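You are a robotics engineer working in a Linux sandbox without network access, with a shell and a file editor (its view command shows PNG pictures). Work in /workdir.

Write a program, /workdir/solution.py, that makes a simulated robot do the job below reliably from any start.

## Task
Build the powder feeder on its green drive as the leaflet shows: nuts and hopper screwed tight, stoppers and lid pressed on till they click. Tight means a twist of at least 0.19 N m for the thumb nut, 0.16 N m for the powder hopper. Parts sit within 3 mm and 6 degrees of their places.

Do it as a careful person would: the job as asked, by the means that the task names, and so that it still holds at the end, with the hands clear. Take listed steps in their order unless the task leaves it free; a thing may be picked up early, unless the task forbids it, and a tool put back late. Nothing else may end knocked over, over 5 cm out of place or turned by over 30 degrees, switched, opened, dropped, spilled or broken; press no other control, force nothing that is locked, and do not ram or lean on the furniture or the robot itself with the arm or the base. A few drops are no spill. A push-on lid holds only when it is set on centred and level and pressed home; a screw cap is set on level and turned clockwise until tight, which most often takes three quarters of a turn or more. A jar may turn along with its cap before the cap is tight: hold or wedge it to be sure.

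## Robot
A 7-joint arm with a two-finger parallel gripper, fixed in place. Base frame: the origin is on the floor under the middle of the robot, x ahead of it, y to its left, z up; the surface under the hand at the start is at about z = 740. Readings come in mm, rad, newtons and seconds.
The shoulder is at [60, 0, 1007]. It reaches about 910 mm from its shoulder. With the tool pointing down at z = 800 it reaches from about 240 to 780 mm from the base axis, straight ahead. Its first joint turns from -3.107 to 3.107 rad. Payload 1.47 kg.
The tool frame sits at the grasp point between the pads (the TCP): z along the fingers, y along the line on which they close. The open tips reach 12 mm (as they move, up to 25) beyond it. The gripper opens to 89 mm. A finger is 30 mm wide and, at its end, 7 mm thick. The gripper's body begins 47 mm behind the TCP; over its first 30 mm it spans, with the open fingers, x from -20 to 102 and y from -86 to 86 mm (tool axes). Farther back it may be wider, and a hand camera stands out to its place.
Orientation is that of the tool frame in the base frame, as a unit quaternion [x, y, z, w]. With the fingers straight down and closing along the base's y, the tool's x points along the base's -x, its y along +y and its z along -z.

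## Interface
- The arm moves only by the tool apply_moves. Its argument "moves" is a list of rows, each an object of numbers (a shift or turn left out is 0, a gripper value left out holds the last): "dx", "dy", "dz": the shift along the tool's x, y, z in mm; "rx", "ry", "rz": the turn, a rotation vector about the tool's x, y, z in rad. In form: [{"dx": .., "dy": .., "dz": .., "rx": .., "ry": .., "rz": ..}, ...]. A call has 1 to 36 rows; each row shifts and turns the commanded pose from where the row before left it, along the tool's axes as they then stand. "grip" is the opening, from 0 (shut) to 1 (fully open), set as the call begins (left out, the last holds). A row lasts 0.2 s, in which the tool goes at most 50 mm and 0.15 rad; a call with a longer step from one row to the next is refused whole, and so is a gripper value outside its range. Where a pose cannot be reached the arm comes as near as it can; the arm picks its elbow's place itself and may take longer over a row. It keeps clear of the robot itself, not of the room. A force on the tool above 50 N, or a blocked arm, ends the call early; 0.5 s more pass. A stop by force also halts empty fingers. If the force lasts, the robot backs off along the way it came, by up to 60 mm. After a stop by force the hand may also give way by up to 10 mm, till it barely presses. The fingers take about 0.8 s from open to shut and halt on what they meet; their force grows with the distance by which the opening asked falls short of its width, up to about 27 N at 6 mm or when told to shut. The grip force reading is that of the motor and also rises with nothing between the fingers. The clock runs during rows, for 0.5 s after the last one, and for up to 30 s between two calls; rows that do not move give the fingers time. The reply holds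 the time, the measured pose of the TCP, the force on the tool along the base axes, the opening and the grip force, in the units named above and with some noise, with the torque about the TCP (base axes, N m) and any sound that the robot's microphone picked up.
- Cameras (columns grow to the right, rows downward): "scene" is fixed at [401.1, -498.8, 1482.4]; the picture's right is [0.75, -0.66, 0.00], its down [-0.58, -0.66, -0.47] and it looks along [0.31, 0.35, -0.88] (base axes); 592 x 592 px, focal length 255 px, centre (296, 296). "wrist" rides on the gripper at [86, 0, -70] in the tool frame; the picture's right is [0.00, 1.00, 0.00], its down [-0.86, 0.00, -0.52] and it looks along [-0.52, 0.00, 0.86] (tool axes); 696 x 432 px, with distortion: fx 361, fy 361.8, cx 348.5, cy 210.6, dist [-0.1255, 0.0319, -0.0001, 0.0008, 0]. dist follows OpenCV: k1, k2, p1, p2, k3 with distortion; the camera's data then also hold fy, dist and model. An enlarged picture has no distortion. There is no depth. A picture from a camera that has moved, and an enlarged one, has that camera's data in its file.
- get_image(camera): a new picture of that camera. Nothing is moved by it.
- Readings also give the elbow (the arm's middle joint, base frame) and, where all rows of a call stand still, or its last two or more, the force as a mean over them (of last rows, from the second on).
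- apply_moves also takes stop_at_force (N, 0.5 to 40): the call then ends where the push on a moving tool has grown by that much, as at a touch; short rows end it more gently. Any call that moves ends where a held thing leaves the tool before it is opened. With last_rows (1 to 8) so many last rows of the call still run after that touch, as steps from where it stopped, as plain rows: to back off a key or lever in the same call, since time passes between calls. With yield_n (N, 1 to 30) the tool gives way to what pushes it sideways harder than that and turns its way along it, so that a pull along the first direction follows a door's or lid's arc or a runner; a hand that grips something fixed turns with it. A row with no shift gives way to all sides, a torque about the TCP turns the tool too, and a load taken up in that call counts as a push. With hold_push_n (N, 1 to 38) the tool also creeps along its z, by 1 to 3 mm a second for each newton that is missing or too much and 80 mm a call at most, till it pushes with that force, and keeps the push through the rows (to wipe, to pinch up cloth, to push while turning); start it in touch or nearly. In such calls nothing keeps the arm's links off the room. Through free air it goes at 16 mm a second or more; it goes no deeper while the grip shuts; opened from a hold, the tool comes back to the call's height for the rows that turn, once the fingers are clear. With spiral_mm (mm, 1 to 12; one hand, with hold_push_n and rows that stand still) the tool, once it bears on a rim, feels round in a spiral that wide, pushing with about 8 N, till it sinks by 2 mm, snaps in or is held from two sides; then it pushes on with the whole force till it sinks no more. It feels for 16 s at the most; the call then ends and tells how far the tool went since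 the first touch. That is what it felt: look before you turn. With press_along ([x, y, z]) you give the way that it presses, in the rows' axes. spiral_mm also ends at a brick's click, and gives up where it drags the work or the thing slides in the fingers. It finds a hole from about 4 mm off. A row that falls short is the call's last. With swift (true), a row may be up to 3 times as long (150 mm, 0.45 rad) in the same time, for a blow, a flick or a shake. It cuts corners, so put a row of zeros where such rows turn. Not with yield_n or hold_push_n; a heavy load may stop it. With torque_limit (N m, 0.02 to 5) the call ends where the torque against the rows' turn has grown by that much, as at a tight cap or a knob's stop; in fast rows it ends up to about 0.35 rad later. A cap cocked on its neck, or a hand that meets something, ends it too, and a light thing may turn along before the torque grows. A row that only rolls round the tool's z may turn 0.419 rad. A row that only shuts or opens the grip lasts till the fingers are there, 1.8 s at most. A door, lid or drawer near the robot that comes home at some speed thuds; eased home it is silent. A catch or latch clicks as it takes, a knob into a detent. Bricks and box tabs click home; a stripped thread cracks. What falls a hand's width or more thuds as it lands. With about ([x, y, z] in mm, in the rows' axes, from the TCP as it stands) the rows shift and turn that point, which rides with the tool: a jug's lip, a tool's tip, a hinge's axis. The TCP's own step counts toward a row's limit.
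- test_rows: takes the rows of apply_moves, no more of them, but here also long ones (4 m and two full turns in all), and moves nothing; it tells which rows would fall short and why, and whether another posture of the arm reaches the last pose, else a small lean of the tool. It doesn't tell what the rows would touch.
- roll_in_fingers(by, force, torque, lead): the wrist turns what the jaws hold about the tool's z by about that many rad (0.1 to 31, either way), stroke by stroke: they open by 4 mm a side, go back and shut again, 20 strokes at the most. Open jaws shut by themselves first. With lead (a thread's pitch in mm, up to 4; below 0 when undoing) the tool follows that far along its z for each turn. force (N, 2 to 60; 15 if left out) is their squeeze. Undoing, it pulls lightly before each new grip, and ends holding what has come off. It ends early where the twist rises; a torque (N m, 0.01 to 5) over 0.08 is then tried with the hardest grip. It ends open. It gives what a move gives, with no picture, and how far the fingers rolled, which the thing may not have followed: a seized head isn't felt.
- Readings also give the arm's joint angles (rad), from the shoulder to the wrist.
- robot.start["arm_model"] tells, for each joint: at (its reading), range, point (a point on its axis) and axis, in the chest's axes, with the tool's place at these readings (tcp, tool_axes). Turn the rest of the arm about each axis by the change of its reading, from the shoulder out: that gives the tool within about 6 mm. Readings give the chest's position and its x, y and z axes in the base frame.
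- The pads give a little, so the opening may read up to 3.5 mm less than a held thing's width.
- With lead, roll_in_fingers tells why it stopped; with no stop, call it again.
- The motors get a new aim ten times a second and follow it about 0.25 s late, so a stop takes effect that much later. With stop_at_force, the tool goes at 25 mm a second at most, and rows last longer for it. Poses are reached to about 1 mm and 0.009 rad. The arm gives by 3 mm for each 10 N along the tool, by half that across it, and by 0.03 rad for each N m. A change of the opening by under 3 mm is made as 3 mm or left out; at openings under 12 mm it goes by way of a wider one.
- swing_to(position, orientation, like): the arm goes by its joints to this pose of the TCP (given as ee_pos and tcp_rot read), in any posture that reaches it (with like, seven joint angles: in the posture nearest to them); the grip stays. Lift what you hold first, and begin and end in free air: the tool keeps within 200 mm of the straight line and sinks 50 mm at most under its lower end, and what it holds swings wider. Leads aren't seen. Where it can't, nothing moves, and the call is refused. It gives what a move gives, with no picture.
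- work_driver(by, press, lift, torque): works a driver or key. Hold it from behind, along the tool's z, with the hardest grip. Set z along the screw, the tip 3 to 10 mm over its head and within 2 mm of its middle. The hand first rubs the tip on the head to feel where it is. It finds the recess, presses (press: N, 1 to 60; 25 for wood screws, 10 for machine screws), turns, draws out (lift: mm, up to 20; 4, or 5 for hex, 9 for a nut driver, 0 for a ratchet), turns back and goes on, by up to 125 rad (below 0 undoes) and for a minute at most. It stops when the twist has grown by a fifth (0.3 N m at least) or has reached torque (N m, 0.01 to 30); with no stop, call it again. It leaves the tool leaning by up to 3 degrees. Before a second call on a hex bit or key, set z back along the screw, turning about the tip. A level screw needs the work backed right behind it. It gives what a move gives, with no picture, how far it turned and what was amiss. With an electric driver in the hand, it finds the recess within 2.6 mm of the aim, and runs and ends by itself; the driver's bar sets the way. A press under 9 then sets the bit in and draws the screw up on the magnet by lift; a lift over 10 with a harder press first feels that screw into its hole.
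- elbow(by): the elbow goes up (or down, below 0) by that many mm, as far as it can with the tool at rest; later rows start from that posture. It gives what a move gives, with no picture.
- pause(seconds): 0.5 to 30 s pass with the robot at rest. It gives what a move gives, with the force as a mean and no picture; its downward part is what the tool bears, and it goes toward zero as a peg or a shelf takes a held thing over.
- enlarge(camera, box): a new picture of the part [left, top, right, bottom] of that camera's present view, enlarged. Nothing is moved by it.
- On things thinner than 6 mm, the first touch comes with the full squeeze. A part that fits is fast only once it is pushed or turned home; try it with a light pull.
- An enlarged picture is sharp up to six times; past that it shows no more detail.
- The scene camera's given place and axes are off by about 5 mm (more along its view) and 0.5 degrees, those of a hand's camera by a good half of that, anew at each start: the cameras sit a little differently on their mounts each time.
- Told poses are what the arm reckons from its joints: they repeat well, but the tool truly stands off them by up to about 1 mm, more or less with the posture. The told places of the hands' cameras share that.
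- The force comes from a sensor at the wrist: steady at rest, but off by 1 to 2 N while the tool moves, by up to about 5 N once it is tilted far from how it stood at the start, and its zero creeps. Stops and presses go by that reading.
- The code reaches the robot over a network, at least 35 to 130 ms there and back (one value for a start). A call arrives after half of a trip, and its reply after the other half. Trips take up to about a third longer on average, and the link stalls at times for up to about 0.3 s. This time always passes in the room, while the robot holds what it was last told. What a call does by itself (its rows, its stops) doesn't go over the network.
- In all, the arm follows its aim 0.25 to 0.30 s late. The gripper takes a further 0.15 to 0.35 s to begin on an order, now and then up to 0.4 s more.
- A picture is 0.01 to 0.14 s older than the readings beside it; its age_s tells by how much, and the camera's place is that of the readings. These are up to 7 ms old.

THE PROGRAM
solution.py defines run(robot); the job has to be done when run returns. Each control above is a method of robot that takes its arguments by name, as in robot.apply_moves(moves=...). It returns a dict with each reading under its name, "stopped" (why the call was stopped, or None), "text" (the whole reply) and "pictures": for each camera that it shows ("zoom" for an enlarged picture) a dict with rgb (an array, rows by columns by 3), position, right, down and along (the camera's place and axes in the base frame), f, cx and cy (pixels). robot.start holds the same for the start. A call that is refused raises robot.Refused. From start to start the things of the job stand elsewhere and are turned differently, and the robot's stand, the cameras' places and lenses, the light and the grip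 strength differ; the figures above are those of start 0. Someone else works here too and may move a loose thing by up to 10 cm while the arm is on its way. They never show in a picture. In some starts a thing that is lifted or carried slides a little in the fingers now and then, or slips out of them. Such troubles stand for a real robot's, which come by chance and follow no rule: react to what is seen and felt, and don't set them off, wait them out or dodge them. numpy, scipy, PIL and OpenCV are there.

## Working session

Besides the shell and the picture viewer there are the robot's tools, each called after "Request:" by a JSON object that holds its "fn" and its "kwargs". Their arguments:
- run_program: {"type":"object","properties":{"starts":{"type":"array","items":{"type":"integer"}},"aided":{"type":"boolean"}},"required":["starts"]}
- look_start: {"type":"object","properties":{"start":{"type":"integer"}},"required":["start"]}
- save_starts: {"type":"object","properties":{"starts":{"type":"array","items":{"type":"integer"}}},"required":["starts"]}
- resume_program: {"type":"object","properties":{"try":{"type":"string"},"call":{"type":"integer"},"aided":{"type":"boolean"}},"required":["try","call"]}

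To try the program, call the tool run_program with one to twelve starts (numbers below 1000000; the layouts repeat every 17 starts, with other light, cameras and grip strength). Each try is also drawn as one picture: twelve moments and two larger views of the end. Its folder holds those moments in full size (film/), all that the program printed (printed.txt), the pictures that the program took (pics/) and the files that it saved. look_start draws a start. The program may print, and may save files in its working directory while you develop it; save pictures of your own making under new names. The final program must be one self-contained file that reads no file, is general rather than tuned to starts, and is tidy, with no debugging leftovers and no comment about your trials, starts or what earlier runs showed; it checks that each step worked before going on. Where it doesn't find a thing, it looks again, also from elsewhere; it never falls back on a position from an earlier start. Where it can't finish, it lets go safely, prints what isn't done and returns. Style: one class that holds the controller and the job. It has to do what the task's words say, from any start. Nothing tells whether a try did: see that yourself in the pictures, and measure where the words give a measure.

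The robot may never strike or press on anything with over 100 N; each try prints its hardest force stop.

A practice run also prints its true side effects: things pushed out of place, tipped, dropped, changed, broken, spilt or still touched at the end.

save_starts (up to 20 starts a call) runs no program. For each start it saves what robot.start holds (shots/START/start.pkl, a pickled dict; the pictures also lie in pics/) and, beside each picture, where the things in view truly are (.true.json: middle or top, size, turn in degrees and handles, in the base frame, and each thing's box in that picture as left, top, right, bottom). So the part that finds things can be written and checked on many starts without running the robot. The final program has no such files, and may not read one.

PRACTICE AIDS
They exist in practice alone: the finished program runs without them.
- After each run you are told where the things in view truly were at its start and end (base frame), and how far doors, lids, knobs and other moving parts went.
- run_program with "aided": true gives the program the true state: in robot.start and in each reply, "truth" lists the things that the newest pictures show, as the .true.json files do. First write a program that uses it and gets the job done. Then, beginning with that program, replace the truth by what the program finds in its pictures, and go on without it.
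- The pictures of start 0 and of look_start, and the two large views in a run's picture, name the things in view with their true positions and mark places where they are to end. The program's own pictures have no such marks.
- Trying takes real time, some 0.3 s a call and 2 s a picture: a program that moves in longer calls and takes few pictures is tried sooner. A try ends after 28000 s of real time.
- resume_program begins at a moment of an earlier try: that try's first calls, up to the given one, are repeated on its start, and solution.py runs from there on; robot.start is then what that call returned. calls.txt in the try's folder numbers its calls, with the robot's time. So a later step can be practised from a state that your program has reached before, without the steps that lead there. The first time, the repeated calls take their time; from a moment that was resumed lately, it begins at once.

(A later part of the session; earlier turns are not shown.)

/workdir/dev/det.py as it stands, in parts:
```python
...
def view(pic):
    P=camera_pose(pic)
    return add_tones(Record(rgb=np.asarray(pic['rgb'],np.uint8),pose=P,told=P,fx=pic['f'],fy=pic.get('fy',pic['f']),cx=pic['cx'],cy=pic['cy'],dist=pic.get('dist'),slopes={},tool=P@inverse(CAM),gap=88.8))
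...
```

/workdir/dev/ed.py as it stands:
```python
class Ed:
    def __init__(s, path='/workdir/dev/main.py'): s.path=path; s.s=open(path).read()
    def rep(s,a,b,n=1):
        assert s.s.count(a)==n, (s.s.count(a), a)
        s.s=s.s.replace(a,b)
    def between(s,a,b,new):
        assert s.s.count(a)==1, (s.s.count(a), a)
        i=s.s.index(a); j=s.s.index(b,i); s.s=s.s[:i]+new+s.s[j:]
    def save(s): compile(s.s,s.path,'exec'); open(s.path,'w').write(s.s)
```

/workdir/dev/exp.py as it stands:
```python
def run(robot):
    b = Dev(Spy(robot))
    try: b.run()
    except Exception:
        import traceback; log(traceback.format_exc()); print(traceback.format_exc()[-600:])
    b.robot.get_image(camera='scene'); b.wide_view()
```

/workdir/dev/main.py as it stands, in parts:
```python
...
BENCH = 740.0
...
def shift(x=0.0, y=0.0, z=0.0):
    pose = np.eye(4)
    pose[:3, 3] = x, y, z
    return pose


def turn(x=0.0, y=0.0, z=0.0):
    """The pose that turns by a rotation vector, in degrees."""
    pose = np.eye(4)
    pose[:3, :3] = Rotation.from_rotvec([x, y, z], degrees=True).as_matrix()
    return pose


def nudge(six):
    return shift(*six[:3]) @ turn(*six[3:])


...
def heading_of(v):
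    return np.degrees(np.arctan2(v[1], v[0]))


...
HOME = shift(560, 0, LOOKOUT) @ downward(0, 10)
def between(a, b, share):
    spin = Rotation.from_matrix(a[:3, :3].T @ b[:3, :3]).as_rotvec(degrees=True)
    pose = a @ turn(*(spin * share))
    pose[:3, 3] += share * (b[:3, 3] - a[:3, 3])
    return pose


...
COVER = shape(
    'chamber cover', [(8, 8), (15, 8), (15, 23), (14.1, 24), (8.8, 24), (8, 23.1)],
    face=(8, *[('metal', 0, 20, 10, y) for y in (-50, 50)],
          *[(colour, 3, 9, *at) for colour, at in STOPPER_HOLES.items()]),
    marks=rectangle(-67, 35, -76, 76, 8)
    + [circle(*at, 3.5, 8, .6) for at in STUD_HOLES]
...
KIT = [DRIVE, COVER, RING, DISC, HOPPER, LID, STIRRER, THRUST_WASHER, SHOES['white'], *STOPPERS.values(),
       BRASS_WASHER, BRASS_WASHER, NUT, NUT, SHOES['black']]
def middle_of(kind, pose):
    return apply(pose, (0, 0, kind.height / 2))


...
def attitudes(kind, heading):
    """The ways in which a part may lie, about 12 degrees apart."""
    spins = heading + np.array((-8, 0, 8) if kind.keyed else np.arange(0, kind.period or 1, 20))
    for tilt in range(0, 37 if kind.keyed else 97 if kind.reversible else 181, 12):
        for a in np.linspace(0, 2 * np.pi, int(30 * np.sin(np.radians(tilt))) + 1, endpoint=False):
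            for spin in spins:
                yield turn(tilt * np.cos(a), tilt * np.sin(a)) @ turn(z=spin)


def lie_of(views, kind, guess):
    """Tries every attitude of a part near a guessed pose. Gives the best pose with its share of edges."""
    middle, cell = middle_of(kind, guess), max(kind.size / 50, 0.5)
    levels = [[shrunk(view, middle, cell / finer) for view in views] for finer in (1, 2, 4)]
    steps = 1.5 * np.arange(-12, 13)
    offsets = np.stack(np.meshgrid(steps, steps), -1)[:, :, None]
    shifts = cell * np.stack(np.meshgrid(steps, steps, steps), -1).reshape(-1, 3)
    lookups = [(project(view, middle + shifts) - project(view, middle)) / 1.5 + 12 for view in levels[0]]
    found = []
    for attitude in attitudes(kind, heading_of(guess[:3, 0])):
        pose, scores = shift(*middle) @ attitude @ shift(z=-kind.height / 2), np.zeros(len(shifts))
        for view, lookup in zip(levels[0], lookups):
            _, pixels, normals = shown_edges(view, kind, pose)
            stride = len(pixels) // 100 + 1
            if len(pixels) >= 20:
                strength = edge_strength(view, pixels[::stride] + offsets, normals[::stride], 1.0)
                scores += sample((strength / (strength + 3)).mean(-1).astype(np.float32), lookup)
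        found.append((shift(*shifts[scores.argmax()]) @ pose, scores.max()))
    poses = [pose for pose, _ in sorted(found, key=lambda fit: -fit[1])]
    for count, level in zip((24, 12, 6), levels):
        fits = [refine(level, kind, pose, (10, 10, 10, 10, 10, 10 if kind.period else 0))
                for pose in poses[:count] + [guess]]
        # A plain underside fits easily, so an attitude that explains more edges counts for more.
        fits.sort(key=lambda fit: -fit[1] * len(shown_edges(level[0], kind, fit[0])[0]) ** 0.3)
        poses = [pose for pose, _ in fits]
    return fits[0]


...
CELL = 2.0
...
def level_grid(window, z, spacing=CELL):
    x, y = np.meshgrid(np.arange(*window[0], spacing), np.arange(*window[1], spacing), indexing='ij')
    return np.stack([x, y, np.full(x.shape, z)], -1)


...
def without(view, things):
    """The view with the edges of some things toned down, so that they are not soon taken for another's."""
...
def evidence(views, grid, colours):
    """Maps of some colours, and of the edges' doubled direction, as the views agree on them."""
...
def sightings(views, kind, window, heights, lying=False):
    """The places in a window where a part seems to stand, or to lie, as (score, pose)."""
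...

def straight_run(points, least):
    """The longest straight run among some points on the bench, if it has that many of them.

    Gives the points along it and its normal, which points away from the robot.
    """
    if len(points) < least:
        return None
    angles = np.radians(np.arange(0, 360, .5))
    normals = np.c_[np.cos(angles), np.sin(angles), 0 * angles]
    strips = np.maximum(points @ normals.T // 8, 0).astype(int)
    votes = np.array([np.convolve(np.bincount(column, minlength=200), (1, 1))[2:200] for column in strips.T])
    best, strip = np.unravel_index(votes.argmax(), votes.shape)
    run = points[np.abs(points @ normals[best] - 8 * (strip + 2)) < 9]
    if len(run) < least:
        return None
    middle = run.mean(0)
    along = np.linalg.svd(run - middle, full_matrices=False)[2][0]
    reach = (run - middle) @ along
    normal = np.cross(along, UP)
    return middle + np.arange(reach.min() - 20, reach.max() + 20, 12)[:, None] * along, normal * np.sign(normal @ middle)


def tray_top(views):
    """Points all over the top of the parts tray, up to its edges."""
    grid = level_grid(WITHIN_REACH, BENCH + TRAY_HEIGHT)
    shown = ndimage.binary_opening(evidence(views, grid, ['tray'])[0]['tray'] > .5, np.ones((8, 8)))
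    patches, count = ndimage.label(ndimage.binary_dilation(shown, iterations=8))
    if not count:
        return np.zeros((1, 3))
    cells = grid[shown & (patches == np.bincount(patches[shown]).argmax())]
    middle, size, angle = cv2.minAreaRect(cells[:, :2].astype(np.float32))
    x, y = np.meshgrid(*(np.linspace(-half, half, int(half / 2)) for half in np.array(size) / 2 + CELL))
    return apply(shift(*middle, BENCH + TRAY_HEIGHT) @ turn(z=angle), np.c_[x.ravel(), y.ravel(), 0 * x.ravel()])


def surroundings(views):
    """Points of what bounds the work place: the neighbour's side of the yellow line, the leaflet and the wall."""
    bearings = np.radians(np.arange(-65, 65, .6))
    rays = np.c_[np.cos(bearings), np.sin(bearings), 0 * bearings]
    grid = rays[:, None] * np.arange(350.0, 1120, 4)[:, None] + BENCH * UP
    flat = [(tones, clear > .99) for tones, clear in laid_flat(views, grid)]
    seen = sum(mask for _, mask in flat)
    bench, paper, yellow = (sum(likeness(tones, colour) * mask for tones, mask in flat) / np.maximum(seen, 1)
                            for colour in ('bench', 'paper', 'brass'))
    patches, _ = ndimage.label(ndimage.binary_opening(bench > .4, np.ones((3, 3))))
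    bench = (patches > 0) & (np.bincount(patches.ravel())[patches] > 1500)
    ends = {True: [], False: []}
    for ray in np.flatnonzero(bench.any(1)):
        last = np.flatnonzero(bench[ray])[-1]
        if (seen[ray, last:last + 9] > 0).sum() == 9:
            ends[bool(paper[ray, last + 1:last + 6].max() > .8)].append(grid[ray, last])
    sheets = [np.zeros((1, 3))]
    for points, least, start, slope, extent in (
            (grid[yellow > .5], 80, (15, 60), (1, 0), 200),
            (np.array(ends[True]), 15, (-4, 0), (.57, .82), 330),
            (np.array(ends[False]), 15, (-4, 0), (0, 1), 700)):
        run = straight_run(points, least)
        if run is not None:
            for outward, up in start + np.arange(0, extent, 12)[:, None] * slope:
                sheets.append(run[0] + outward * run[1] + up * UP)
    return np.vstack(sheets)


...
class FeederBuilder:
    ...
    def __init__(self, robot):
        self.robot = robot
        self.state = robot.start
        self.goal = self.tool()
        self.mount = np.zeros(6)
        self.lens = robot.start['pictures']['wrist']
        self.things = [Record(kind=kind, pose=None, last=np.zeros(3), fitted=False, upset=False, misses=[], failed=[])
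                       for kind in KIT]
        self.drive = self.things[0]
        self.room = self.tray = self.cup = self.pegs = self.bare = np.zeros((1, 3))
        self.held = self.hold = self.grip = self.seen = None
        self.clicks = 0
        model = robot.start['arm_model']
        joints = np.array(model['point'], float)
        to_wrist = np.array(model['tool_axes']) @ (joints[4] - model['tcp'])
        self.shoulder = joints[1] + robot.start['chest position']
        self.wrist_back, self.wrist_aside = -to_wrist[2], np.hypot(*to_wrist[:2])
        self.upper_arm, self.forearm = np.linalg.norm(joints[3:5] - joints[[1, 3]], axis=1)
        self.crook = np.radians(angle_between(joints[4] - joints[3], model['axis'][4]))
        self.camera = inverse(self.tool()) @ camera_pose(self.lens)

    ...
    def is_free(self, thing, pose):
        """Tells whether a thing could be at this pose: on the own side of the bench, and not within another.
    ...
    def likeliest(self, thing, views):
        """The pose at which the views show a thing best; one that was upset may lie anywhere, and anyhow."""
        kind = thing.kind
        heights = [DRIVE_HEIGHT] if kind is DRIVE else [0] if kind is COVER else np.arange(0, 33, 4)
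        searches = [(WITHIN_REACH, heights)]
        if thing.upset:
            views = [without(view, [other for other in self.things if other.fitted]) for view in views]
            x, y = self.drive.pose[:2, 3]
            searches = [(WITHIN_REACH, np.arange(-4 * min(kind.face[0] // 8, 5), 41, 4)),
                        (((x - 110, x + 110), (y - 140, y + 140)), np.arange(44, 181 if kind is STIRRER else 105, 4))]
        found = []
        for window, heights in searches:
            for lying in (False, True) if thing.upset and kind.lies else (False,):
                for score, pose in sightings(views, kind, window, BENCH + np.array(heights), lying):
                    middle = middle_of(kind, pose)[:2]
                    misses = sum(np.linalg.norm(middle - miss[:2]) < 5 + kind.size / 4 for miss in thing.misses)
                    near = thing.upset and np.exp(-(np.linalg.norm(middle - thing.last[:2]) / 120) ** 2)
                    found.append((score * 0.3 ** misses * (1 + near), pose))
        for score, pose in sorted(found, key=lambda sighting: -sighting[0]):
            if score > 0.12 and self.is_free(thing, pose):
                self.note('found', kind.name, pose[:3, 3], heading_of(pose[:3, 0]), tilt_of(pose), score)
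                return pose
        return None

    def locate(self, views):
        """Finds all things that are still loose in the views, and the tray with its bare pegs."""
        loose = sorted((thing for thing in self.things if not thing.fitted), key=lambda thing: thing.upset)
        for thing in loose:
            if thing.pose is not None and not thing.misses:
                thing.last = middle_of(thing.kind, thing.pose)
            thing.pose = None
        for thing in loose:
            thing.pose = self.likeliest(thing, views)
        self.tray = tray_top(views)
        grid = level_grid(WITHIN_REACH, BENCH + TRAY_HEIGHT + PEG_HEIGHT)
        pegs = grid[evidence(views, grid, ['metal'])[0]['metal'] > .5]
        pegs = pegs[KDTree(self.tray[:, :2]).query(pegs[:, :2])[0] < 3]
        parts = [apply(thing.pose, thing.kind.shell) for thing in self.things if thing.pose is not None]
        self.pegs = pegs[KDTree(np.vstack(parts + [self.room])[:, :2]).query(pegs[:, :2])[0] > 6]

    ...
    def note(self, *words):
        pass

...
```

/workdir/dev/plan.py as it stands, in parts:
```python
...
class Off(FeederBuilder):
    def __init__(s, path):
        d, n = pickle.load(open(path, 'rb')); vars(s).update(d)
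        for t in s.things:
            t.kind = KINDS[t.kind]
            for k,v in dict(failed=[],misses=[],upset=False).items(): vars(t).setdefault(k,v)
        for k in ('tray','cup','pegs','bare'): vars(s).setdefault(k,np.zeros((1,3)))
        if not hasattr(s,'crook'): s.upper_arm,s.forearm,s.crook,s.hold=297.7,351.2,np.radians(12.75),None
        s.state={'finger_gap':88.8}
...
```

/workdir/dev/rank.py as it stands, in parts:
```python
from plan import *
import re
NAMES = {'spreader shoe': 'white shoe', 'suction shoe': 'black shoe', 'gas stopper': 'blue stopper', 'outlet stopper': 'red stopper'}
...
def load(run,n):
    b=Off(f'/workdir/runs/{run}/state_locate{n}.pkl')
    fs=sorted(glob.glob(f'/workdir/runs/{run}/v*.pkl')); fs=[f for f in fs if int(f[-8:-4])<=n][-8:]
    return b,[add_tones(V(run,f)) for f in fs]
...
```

View /workdir/pics/a.png

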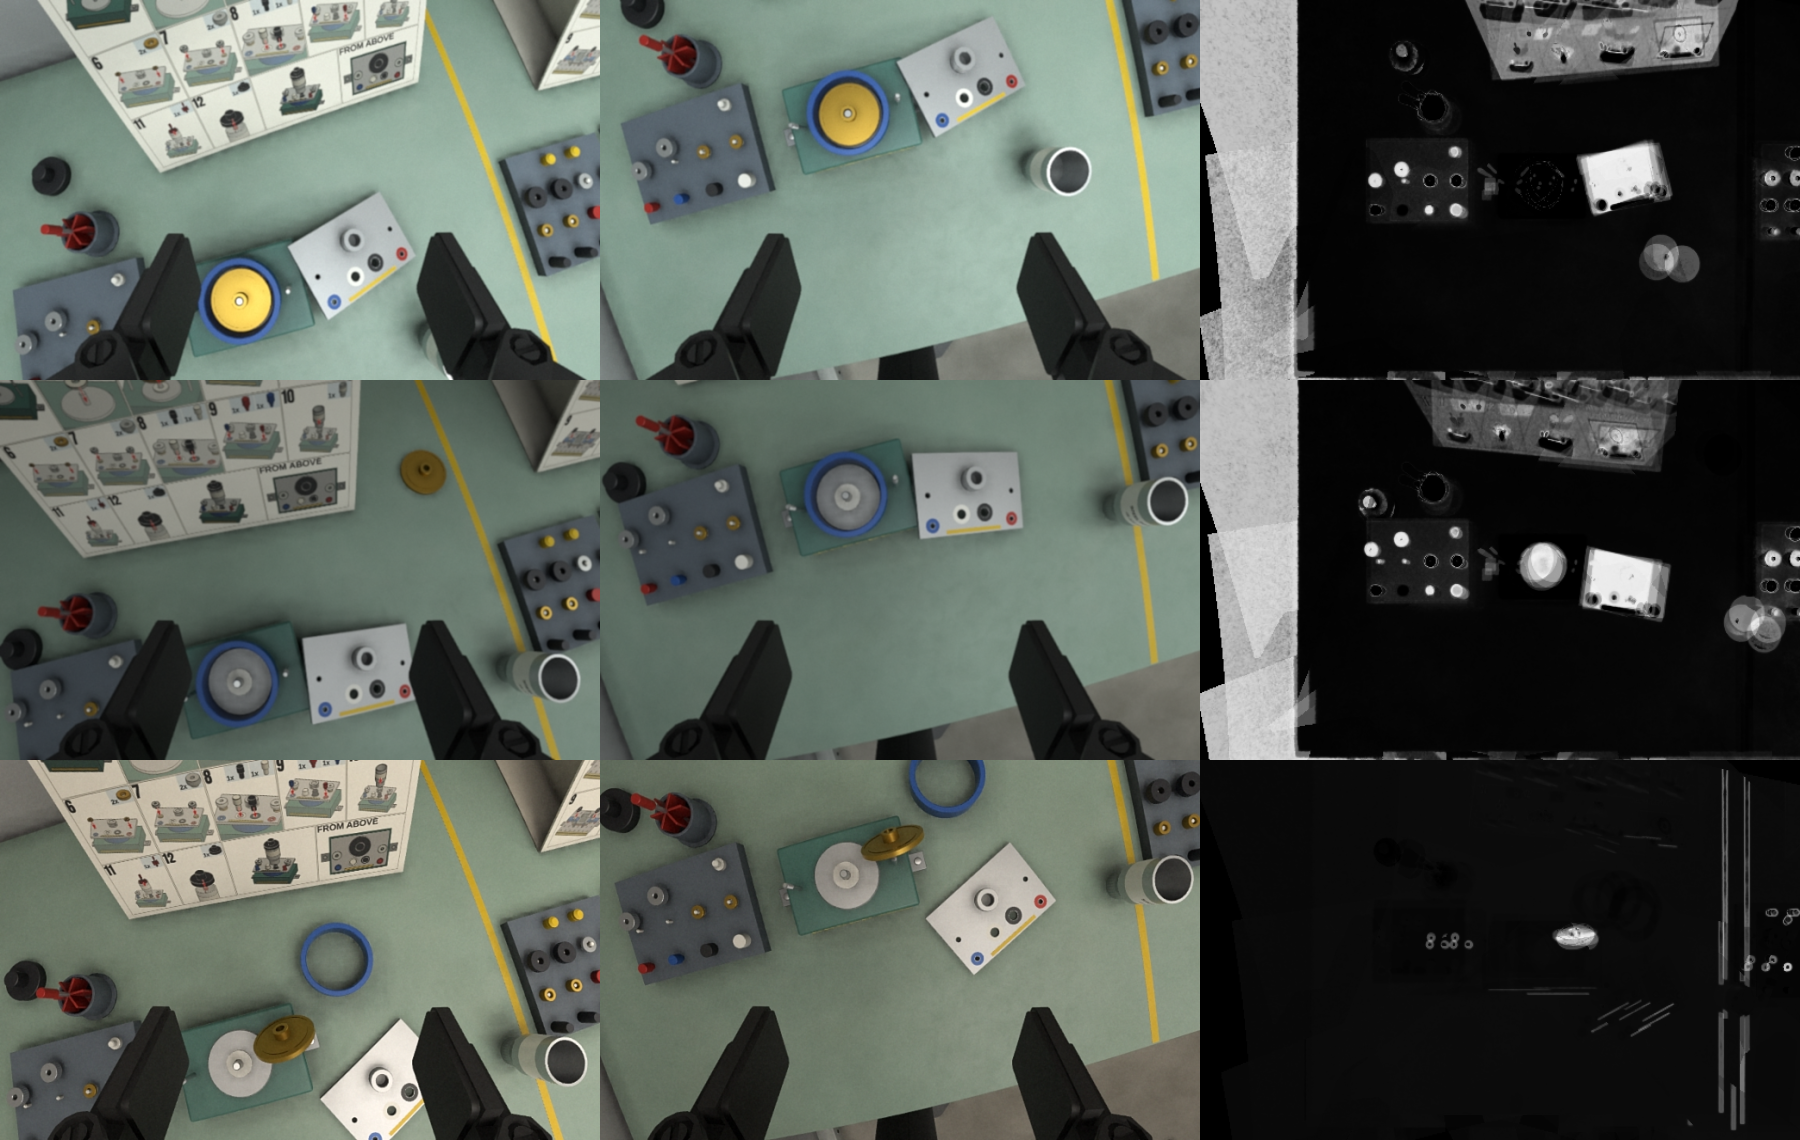

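```bash
cd /workdir/dev; cat > t1.py <<'E'
from ed import Ed
e=Ed()
e.rep('''def straight_run(points, least):''','''def patches(views, kind, last):
    """The places round its last pose that have much of a part's colour, whatever the shape, as (score, pose)."""
    colour, blur = kind.face[1][0], min(kind.size / 3, 34) / CELL
    window = [(middle - 220, middle + 220) for middle in last[:2, 3]]
    grids = np.array([level_grid(window, BENCH + z) for z in range(10, 171, 8)])
    score = ndimage.gaussian_filter([evidence(views, grid, [colour])[0][colour] ** 2 for grid in grids],
                                    (1, blur, blur), mode=('nearest', 'constant', 'constant'))
    peaks = (score == ndimage.maximum_filter(score, 9)) & (score > score.max() / 3)
    level = turn(z=heading_of(last[:3, 0])) @ shift(z=-kind.height / 2)
    return [(0.2 * peak / score.max(), shift(*point) @ level) for peak, point in zip(score[peaks], grids[peaks])]


def straight_run(points, least):''')
e.between("        found = []\n        for window, heights in searches:","                self.note('found'",'''        found = patches(views, kind, thing.last) if thing.upset and kind.size > 50 else []
        for window, heights in searches:
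            for lying in (False, True) if thing.upset and kind.lies else (False,):
                found += sightings(views, kind, window, BENCH + np.array(heights), lying)

        def weight(score, pose):
            middle = middle_of(kind, pose)[:2]
            misses = sum(np.linalg.norm(middle - miss[:2]) < 5 + kind.size / 4 for miss in thing.misses)
            near = np.exp(-(np.linalg.norm(middle - middle_of(kind, thing.last)[:2]) / 120) ** 2)
            return score * 0.3 ** misses * (1 + near * thing.upset)

        for score, pose in sorted(((weight(*sighting), sighting[1]) for sighting in found), key=lambda pair: -pair[0]):
            if score > 0.12 and self.is_free(thing, pose):
''')
e.rep("thing.last = middle_of(thing.kind, thing.pose)","thing.last = thing.pose")
e.rep("last=np.zeros(3)","last=HOME")
e.rep("np.array((-8, 0, 8) if kind.keyed else np.arange(0, kind.period or 1, 20))","(np.arange(-32, 33, 8) if kind.keyed else np.arange(0, kind.period or 1, 20))")
e.rep("    patches, count = ndimage.label(ndimage.binary_dilation(shown","    labels, count = ndimage.label(ndimage.binary_dilation(shown")
e.rep("(patches == np.bincount(patches[shown]).argmax())","(labels == np.bincount(labels[shown]).argmax())")
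e.rep("    patches, _ = ndimage.label(","    labels, _ = ndimage.label(")
e.rep("(patches > 0) & (np.bincount(patches.ravel())[patches] > 1500)","(labels > 0) & (np.bincount(labels.ravel())[labels] > 1500)")
e.save()
s=open('plan.py').read()
s=s.replace("        for k in ('tray'","            if np.ndim(getattr(t,'last',0))<2: t.last=shift(*getattr(t,'last',(0,0,0)))\n        for k in ('tray'")
open('plan.py','w').write(s)
E
./py t1.py; grep -n "patches" main.py; (./py rank.py 032_start205 032_start206 032_start209 032_start210 030_start171 030_start172 > /tmp/p1.txt 2>&1 &) ; ./py rank.py 032_start207 032_start208 032_start211 032_start212 030_start173 030_start175 > /tmp/p2.txt 2>&1; sleep 30; cat /tmp/p1.txt /tmp/p2.txt
```

```text
677:def patches(views, kind, last):
1059:        found = patches(views, kind, thing.last) if thing.upset and kind.size > 50 else []
032_start205 75 white thrust washer OK 4 true (710.0, 23.0, 742.0) tilt 180 25s
032_start205 137 metering disc OK 2 true (717.0, -199.0, 752.0) tilt 7 23s
032_start205 195 chamber ring OK 1 true (756.0, -65.0, 753.0) tilt 180 21s
032_start207 75 white thrust washer OK 3 true (693.0, -67.0, 785.0) tilt 169 25s
032_start207 132 metering disc OK 7 true (673.0, -143.0, 816.0) tilt 59 23s
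Traceback (most recent call last):
ValueError: not enough values to unpack (expected 2, got 0)

During handling of the above exception, another exception occurred:

Traceback (most recent call last):
  File "/workdir/dev/rank.py", line 25, in <module>
    t0=time.time(); b.locate(views); out=[]
                    ~~~~~~~~^^^^^^^
  File "/workdir/dev/main.py", line 1084, in locate
    thing.pose = self.likeliest(thing, views)
                 ~~~~~~~~~~~~~~^^^^^^^^^^^^^^
  File "/workdir/dev/main.py", line 1055, in likeliest
    views = [without(view, [other for other in self.things if other.fitted]) for view in views]
             ~~~~~~~^^^^^^^^^^^^^^^^^^^^^^^^^^^^^^^^^^^^^^^^^^^^^^^^^^^^^^^^
  File "/workdir/dev/main.py", line 588, in without
    for x, y in shown_edges(view, thing.kind, thing.pose)[1].round().astype(int).tolist():
                ~~~~~~~~~~~^^^^^^^^^^^^^^^^^^^^^^^^^^^^^^
  File "/workdir/dev/main.py", line 375, in shown_edges
    points, tangents = outline(kind, apply(inverse(pose), view.pose[:3, 3]))
                                           ~~~~~~~^^^^^^
  File "/workdir/dev/main.py", line 58, in inverse
    return np.linalg.inv(pose)
           ~~~~~~~~~~~~~^^^^^^
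numpy.linalg.LinAlgError: 0-dimensional array given. Array must be at least two-dimensional
```

```bash
cd /workdir/dev; timeout 560 ./py rank.py 032_start208 032_start211 032_start212 030_start173 030_start175 > /tmp/p2.txt 2>&1; cat /tmp/p1.txt /tmp/p2.txt
```

```text
032_start205 75 white thrust washer OK 4 true (710.0, 23.0, 742.0) tilt 180 25s
032_start205 137 metering disc OK 2 true (717.0, -199.0, 752.0) tilt 7 23s
032_start205 195 chamber ring OK 1 true (756.0, -65.0, 753.0) tilt 180 21s
032_start205 258 chamber cover none 84s
Traceback (most recent call last):
  File "/workdir/dev/rank.py", line 24, in <module>
    t=[t for t in b.things if t.upset and not t.fitted and t.kind.name==name][0]
      ~~~~~~~~~~~~~~~~~~~~~~~~~~~~~~~~~~~~~~~~~~~~~~~~~~~~~~~~~~~~~~~~~~~~~~~^^^
IndexError: list index out of range
032_start208 176 metering disc OK 1 true (551.0, -94.0, 748.0) tilt 0 24s
032_start208 273 chamber cover OK 16 true (538.0, -158.0, 752.0) tilt 0 86s
032_start211 68 white thrust washer OK 2 true (692.0, 22.0, 742.0) tilt 180 22s
Traceback (most recent call last):
  File "/workdir/dev/rank.py", line 24, in <module>
    t=[t for t in b.things if t.upset and not t.fitted and t.kind.name==name][0]
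      ~~~~~~~~~~~~~~~~~~~~~~~~~~~~~~~~~~~~~~~~~~~~~~~~~~~~~~~~~~~~~~~~~~~~~~~^^^
IndexError: list index out of range
```

```bash
cd /workdir/dev; sed -i 's/t=\[t for t in b.things if t.upset and not t.fitted and t.kind.name==name\]\[0\]/t=[t for t in b.things if t.upset and not t.fitted and t.kind.name==name]\n        if not t or (os.environ.get("ONLY") and name not in os.environ["ONLY"]): continue\n        t=t[0]/; s/^import re/import re, os/' rank.py; cat > t1.py <<'E'
from rank import *
b,views=load('032_start205',258)
t=b.things[1]; print(t.pose[:3,3])
for s,p in patches(views,COVER,t.pose): print(s,middle_of(COVER,p),b.is_free(t,p))
for o in b.things: print(o.kind.name,o.pose is not None and o.pose[:3,3],o.upset,o.fitted)
E
./py t1.py
```

```text
[ 663.63 -142.58  856.28]
0.19999999 [ 677.63 -236.58  758.  ] True
0.07053039 [ 841.63 -230.58  910.  ] True
drive [650.3  -79.44 780.25] False True
chamber cover [ 663.63 -142.58  856.28] True False
chamber ring [650.3  -79.44 780.25] True True
metering disc [650.3  -79.44 788.25] True True
powder hopper [ 526. -310.  740.] False False
hopper lid [888. 182. 740.] False False
stirrer [784. 120. 744.] False False
white thrust washer [650.3  -79.44 784.25] True True
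white shoe [608.  80. 744.] False False
red stopper [608. 230. 752.] False False
blue stopper [608. 180. 756.] False False
brass washer [660.  80. 772.] False False
brass washer [660. 130. 772.] False False
thumb nut [680. 182. 760.] False False
thumb nut [660. 230. 760.] False False
black shoe [608. 130. 744.] False False
```

```bash
cd /workdir/dev; cat > t1.py <<'E'
from rank import *
b,views=load('032_start205',258)
t=b.things[1]
b.locate(views)
print(t.last[:3,3],t.misses)
for s,p in patches(views,COVER,t.last): print(s,middle_of(COVER,p),b.is_free(t,p))
vs=[without(view, [other for other in b.things if other.fitted]) for view in views]
for s,p in patches(vs,COVER,t.last): print(s,middle_of(COVER,p),b.is_free(t,p))
E
./py t1.py; sed -n 1048,1075p main.py
```

```text
found powder hopper [ 526. -310.  744.] 0.0 0.00011459665254114654 0.6953921914100647
found hopper lid [888. 182. 740.] 0.0 0.00011459665254114654 0.5594165921211243
found stirrer [784. 120. 744.] 0.0 0.00011459665254114654 0.5178765058517456
found white shoe [608.  80. 744.] 0.0 0.00011459665254114654 0.8557413816452026
found red stopper [608. 230. 752.] 0.0 0.00011459665254114654 0.5684133172035217
found blue stopper [608. 180. 756.] 0.0 0.00011459665254114654 0.644801914691925
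found brass washer [660.  80. 772.] 0.0 0.00011459665254114654 0.6223256587982178
found brass washer [660. 130. 768.] 0.0 0.00011459665254114654 0.6043839454650879
found thumb nut [680. 182. 760.] 0.0 0.00011459665254114654 0.780997633934021
found thumb nut [ 646. -256.  748.] 0.0 0.00011459665254114654 0.7044868469238281
found black shoe [ 682. -234.  752.] 0.0 0.00011459665254114654 0.6498587131500244
[ 663.63 -142.58  856.28] []
0.19999999 [ 677.63 -236.58  758.  ] False
0.07053039 [ 841.63 -230.58  910.  ] True
0.19999999 [ 677.63 -236.58  758.  ] False
0.07052791 [ 841.63 -230.58  910.  ] True

    def likeliest(self, thing, views):
        """The pose at which the views show a thing best; one that was upset may lie anywhere, and anyhow."""
        kind = thing.kind
        heights = [DRIVE_HEIGHT] if kind is DRIVE else [0] if kind is COVER else np.arange(0, 33, 4)
        searches = [(WITHIN_REACH, heights)]
        if thing.upset:
            views = [without(view, [other for other in self.things if other.fitted]) for view in views]
            x, y = self.drive.pose[:2, 3]
            searches = [(WITHIN_REACH, np.arange(-4 * min(kind.face[0] // 8, 5), 41, 4)),
                        (((x - 110, x + 110), (y - 140, y + 140)), np.arange(44, 181 if kind is STIRRER else 105, 4))]
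        found = patches(views, kind, thing.last) if thing.upset and kind.size > 50 else []
        for window, heights in searches:
            for lying in (False, True) if thing.upset and kind.lies else (False,):
                found += sightings(views, kind, window, BENCH + np.array(heights), lying)

        def weight(score, pose):
            middle = middle_of(kind, pose)[:2]
            misses = sum(np.linalg.norm(middle - miss[:2]) < 5 + kind.size / 4 for miss in thing.misses)
            near = np.exp(-(np.linalg.norm(middle - middle_of(kind, thing.last)[:2]) / 120) ** 2)
            return score * 0.3 ** misses * (1 + near * thing.upset)

        for score, pose in sorted(((weight(*sighting), sighting[1]) for sighting in found), key=lambda pair: -pair[0]):
            if score > 0.12 and self.is_free(thing, pose):
                self.note('found', kind.name, pose[:3, 3], heading_of(pose[:3, 0]), tilt_of(pose), score)
                return pose
        return None
```

```bash
cd /workdir/dev; cat > t1.py <<'E'
from ed import Ed
e=Ed()
e.rep("return score * 0.3 ** misses * (1 + near * thing.upset)","return score * 0.3 ** misses * (1 + near)")
e.rep("last=HOME","last=np.eye(4)")
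e.rep('''        """Finds all things that are still loose in the views, and the tray with its bare pegs."""
        loose = sorted((thing for thing in self.things if not thing.fitted), key=lambda thing: thing.upset)
''','''        """Finds all things that are still loose in the views, and the tray with its bare pegs.

        A small part that was upset is the most easily mistaken, so it is looked for last.
        """
        loose = sorted((thing for thing in self.things if not thing.fitted),
                       key=lambda thing: thing.upset and thing.kind.size < LARGE)
''')
e.rep("if thing.upset and kind.size > 50 else []","if thing.upset and kind.size > LARGE else []")
e.rep("other.kind.size > 60","other.kind.size > LARGE")
e.rep("FINGER_HALF_WIDTH = 15.5\n","FINGER_HALF_WIDTH = 15.5\nLARGE = 60.0\n")
e.rep('''            view.pose = view.told @ nudge(self.mount)
        self.room = surroundings(views)
''','''            view.pose = view.told @ nudge(self.mount)
        for thing in self.things[1:]:
            thing.pose = None
        self.room = surroundings(views)
''')
e.save()
E
./py t1.py; ./py -c "
from main import *
for k in KIT: print(k.name, round(k.size), end='; ')"; (ONLY="chamber cover" ./py rank.py 032_start205 032_start206 032_start208 032_start209 032_start210 > /tmp/p1.txt 2>&1 &) ;  timeout 560 ./py rank.py 030_start171 030_start172 030_start173 030_start175 > /tmp/p2.txt 2>&1; cat /tmp/p1.txt /tmp/p2.txt
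```

```text
drive 220; chamber cover 200; chamber ring 101; metering disc 76; powder hopper 110; hopper lid 68; stirrer 103; white thrust washer 32; white shoe 39; red stopper 31; blue stopper 31; brass washer 18; brass washer 18; thumb nut 30; thumb nut 30; black shoe 39; 032_start205 258 chamber cover OK 17 true (667.0, -236.0, 773.0) tilt 14 94s
032_start206 330 chamber cover OK 15 true (619.0, -235.0, 772.0) tilt 16 89s
032_start208 273 chamber cover OK 16 true (538.0, -158.0, 752.0) tilt 0 92s
032_start209 191 chamber cover OK 15 true (539.0, -173.0, 752.0) tilt 0 92s
032_start210 215 chamber cover OK 16 true (524.0, -134.0, 752.0) tilt 0 91s
030_start171 111 white shoe OK 5 true (619.0, 31.0, 749.0) tilt 90 32s
030_start171 292 stirrer [604. 200. 831.] OK 19 true (738.0, 3.0, 760.0) tilt 90 56s
030_start171 421 hopper lid [1052.    0.  838.] [584. 380. 774.] [652. 378. 778.] [624. 378. 778.] [552. 378. 778.] [504. 372. 794.] 97s
030_start172 120 white shoe OK 2 true (619.0, -20.0, 831.0) tilt 0 29s
030_start172 441 hopper lid OK 1 true (813.0, 61.0, 757.0) tilt 0 25s
030_start173 188 stirrer OK 30 true (665.0, -87.0, 927.0) tilt 36 35s
030_start173 263 hopper lid [1022.   58.  846.] [656. 380. 778.] [682. 380. 778.] [622. 380. 778.] [862. 376. 790.] [820. 380. 778.] 99s
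030_start175 111 white shoe OK 4 true (614.0, 17.0, 757.0) tilt 180 28s
030_start175 223 powder hopper OK 21 true (690.0, -273.0, 767.0) tilt 90 30s
030_start175 318 stirrer OK 17 true (689.0, 40.0, 761.0) tilt 90 35s
```

```bash
cd /workdir; wc -l dev/main.py; cat dev/mk.sh
```

```text
1770 dev/main.py
#!/bin/bash
cd /workdir; cat dev/main.py dev/wrap.py ${1:-dev/exp.py} > solution.py; python3 -m py_compile solution.py && rm -rf __pycache__
```

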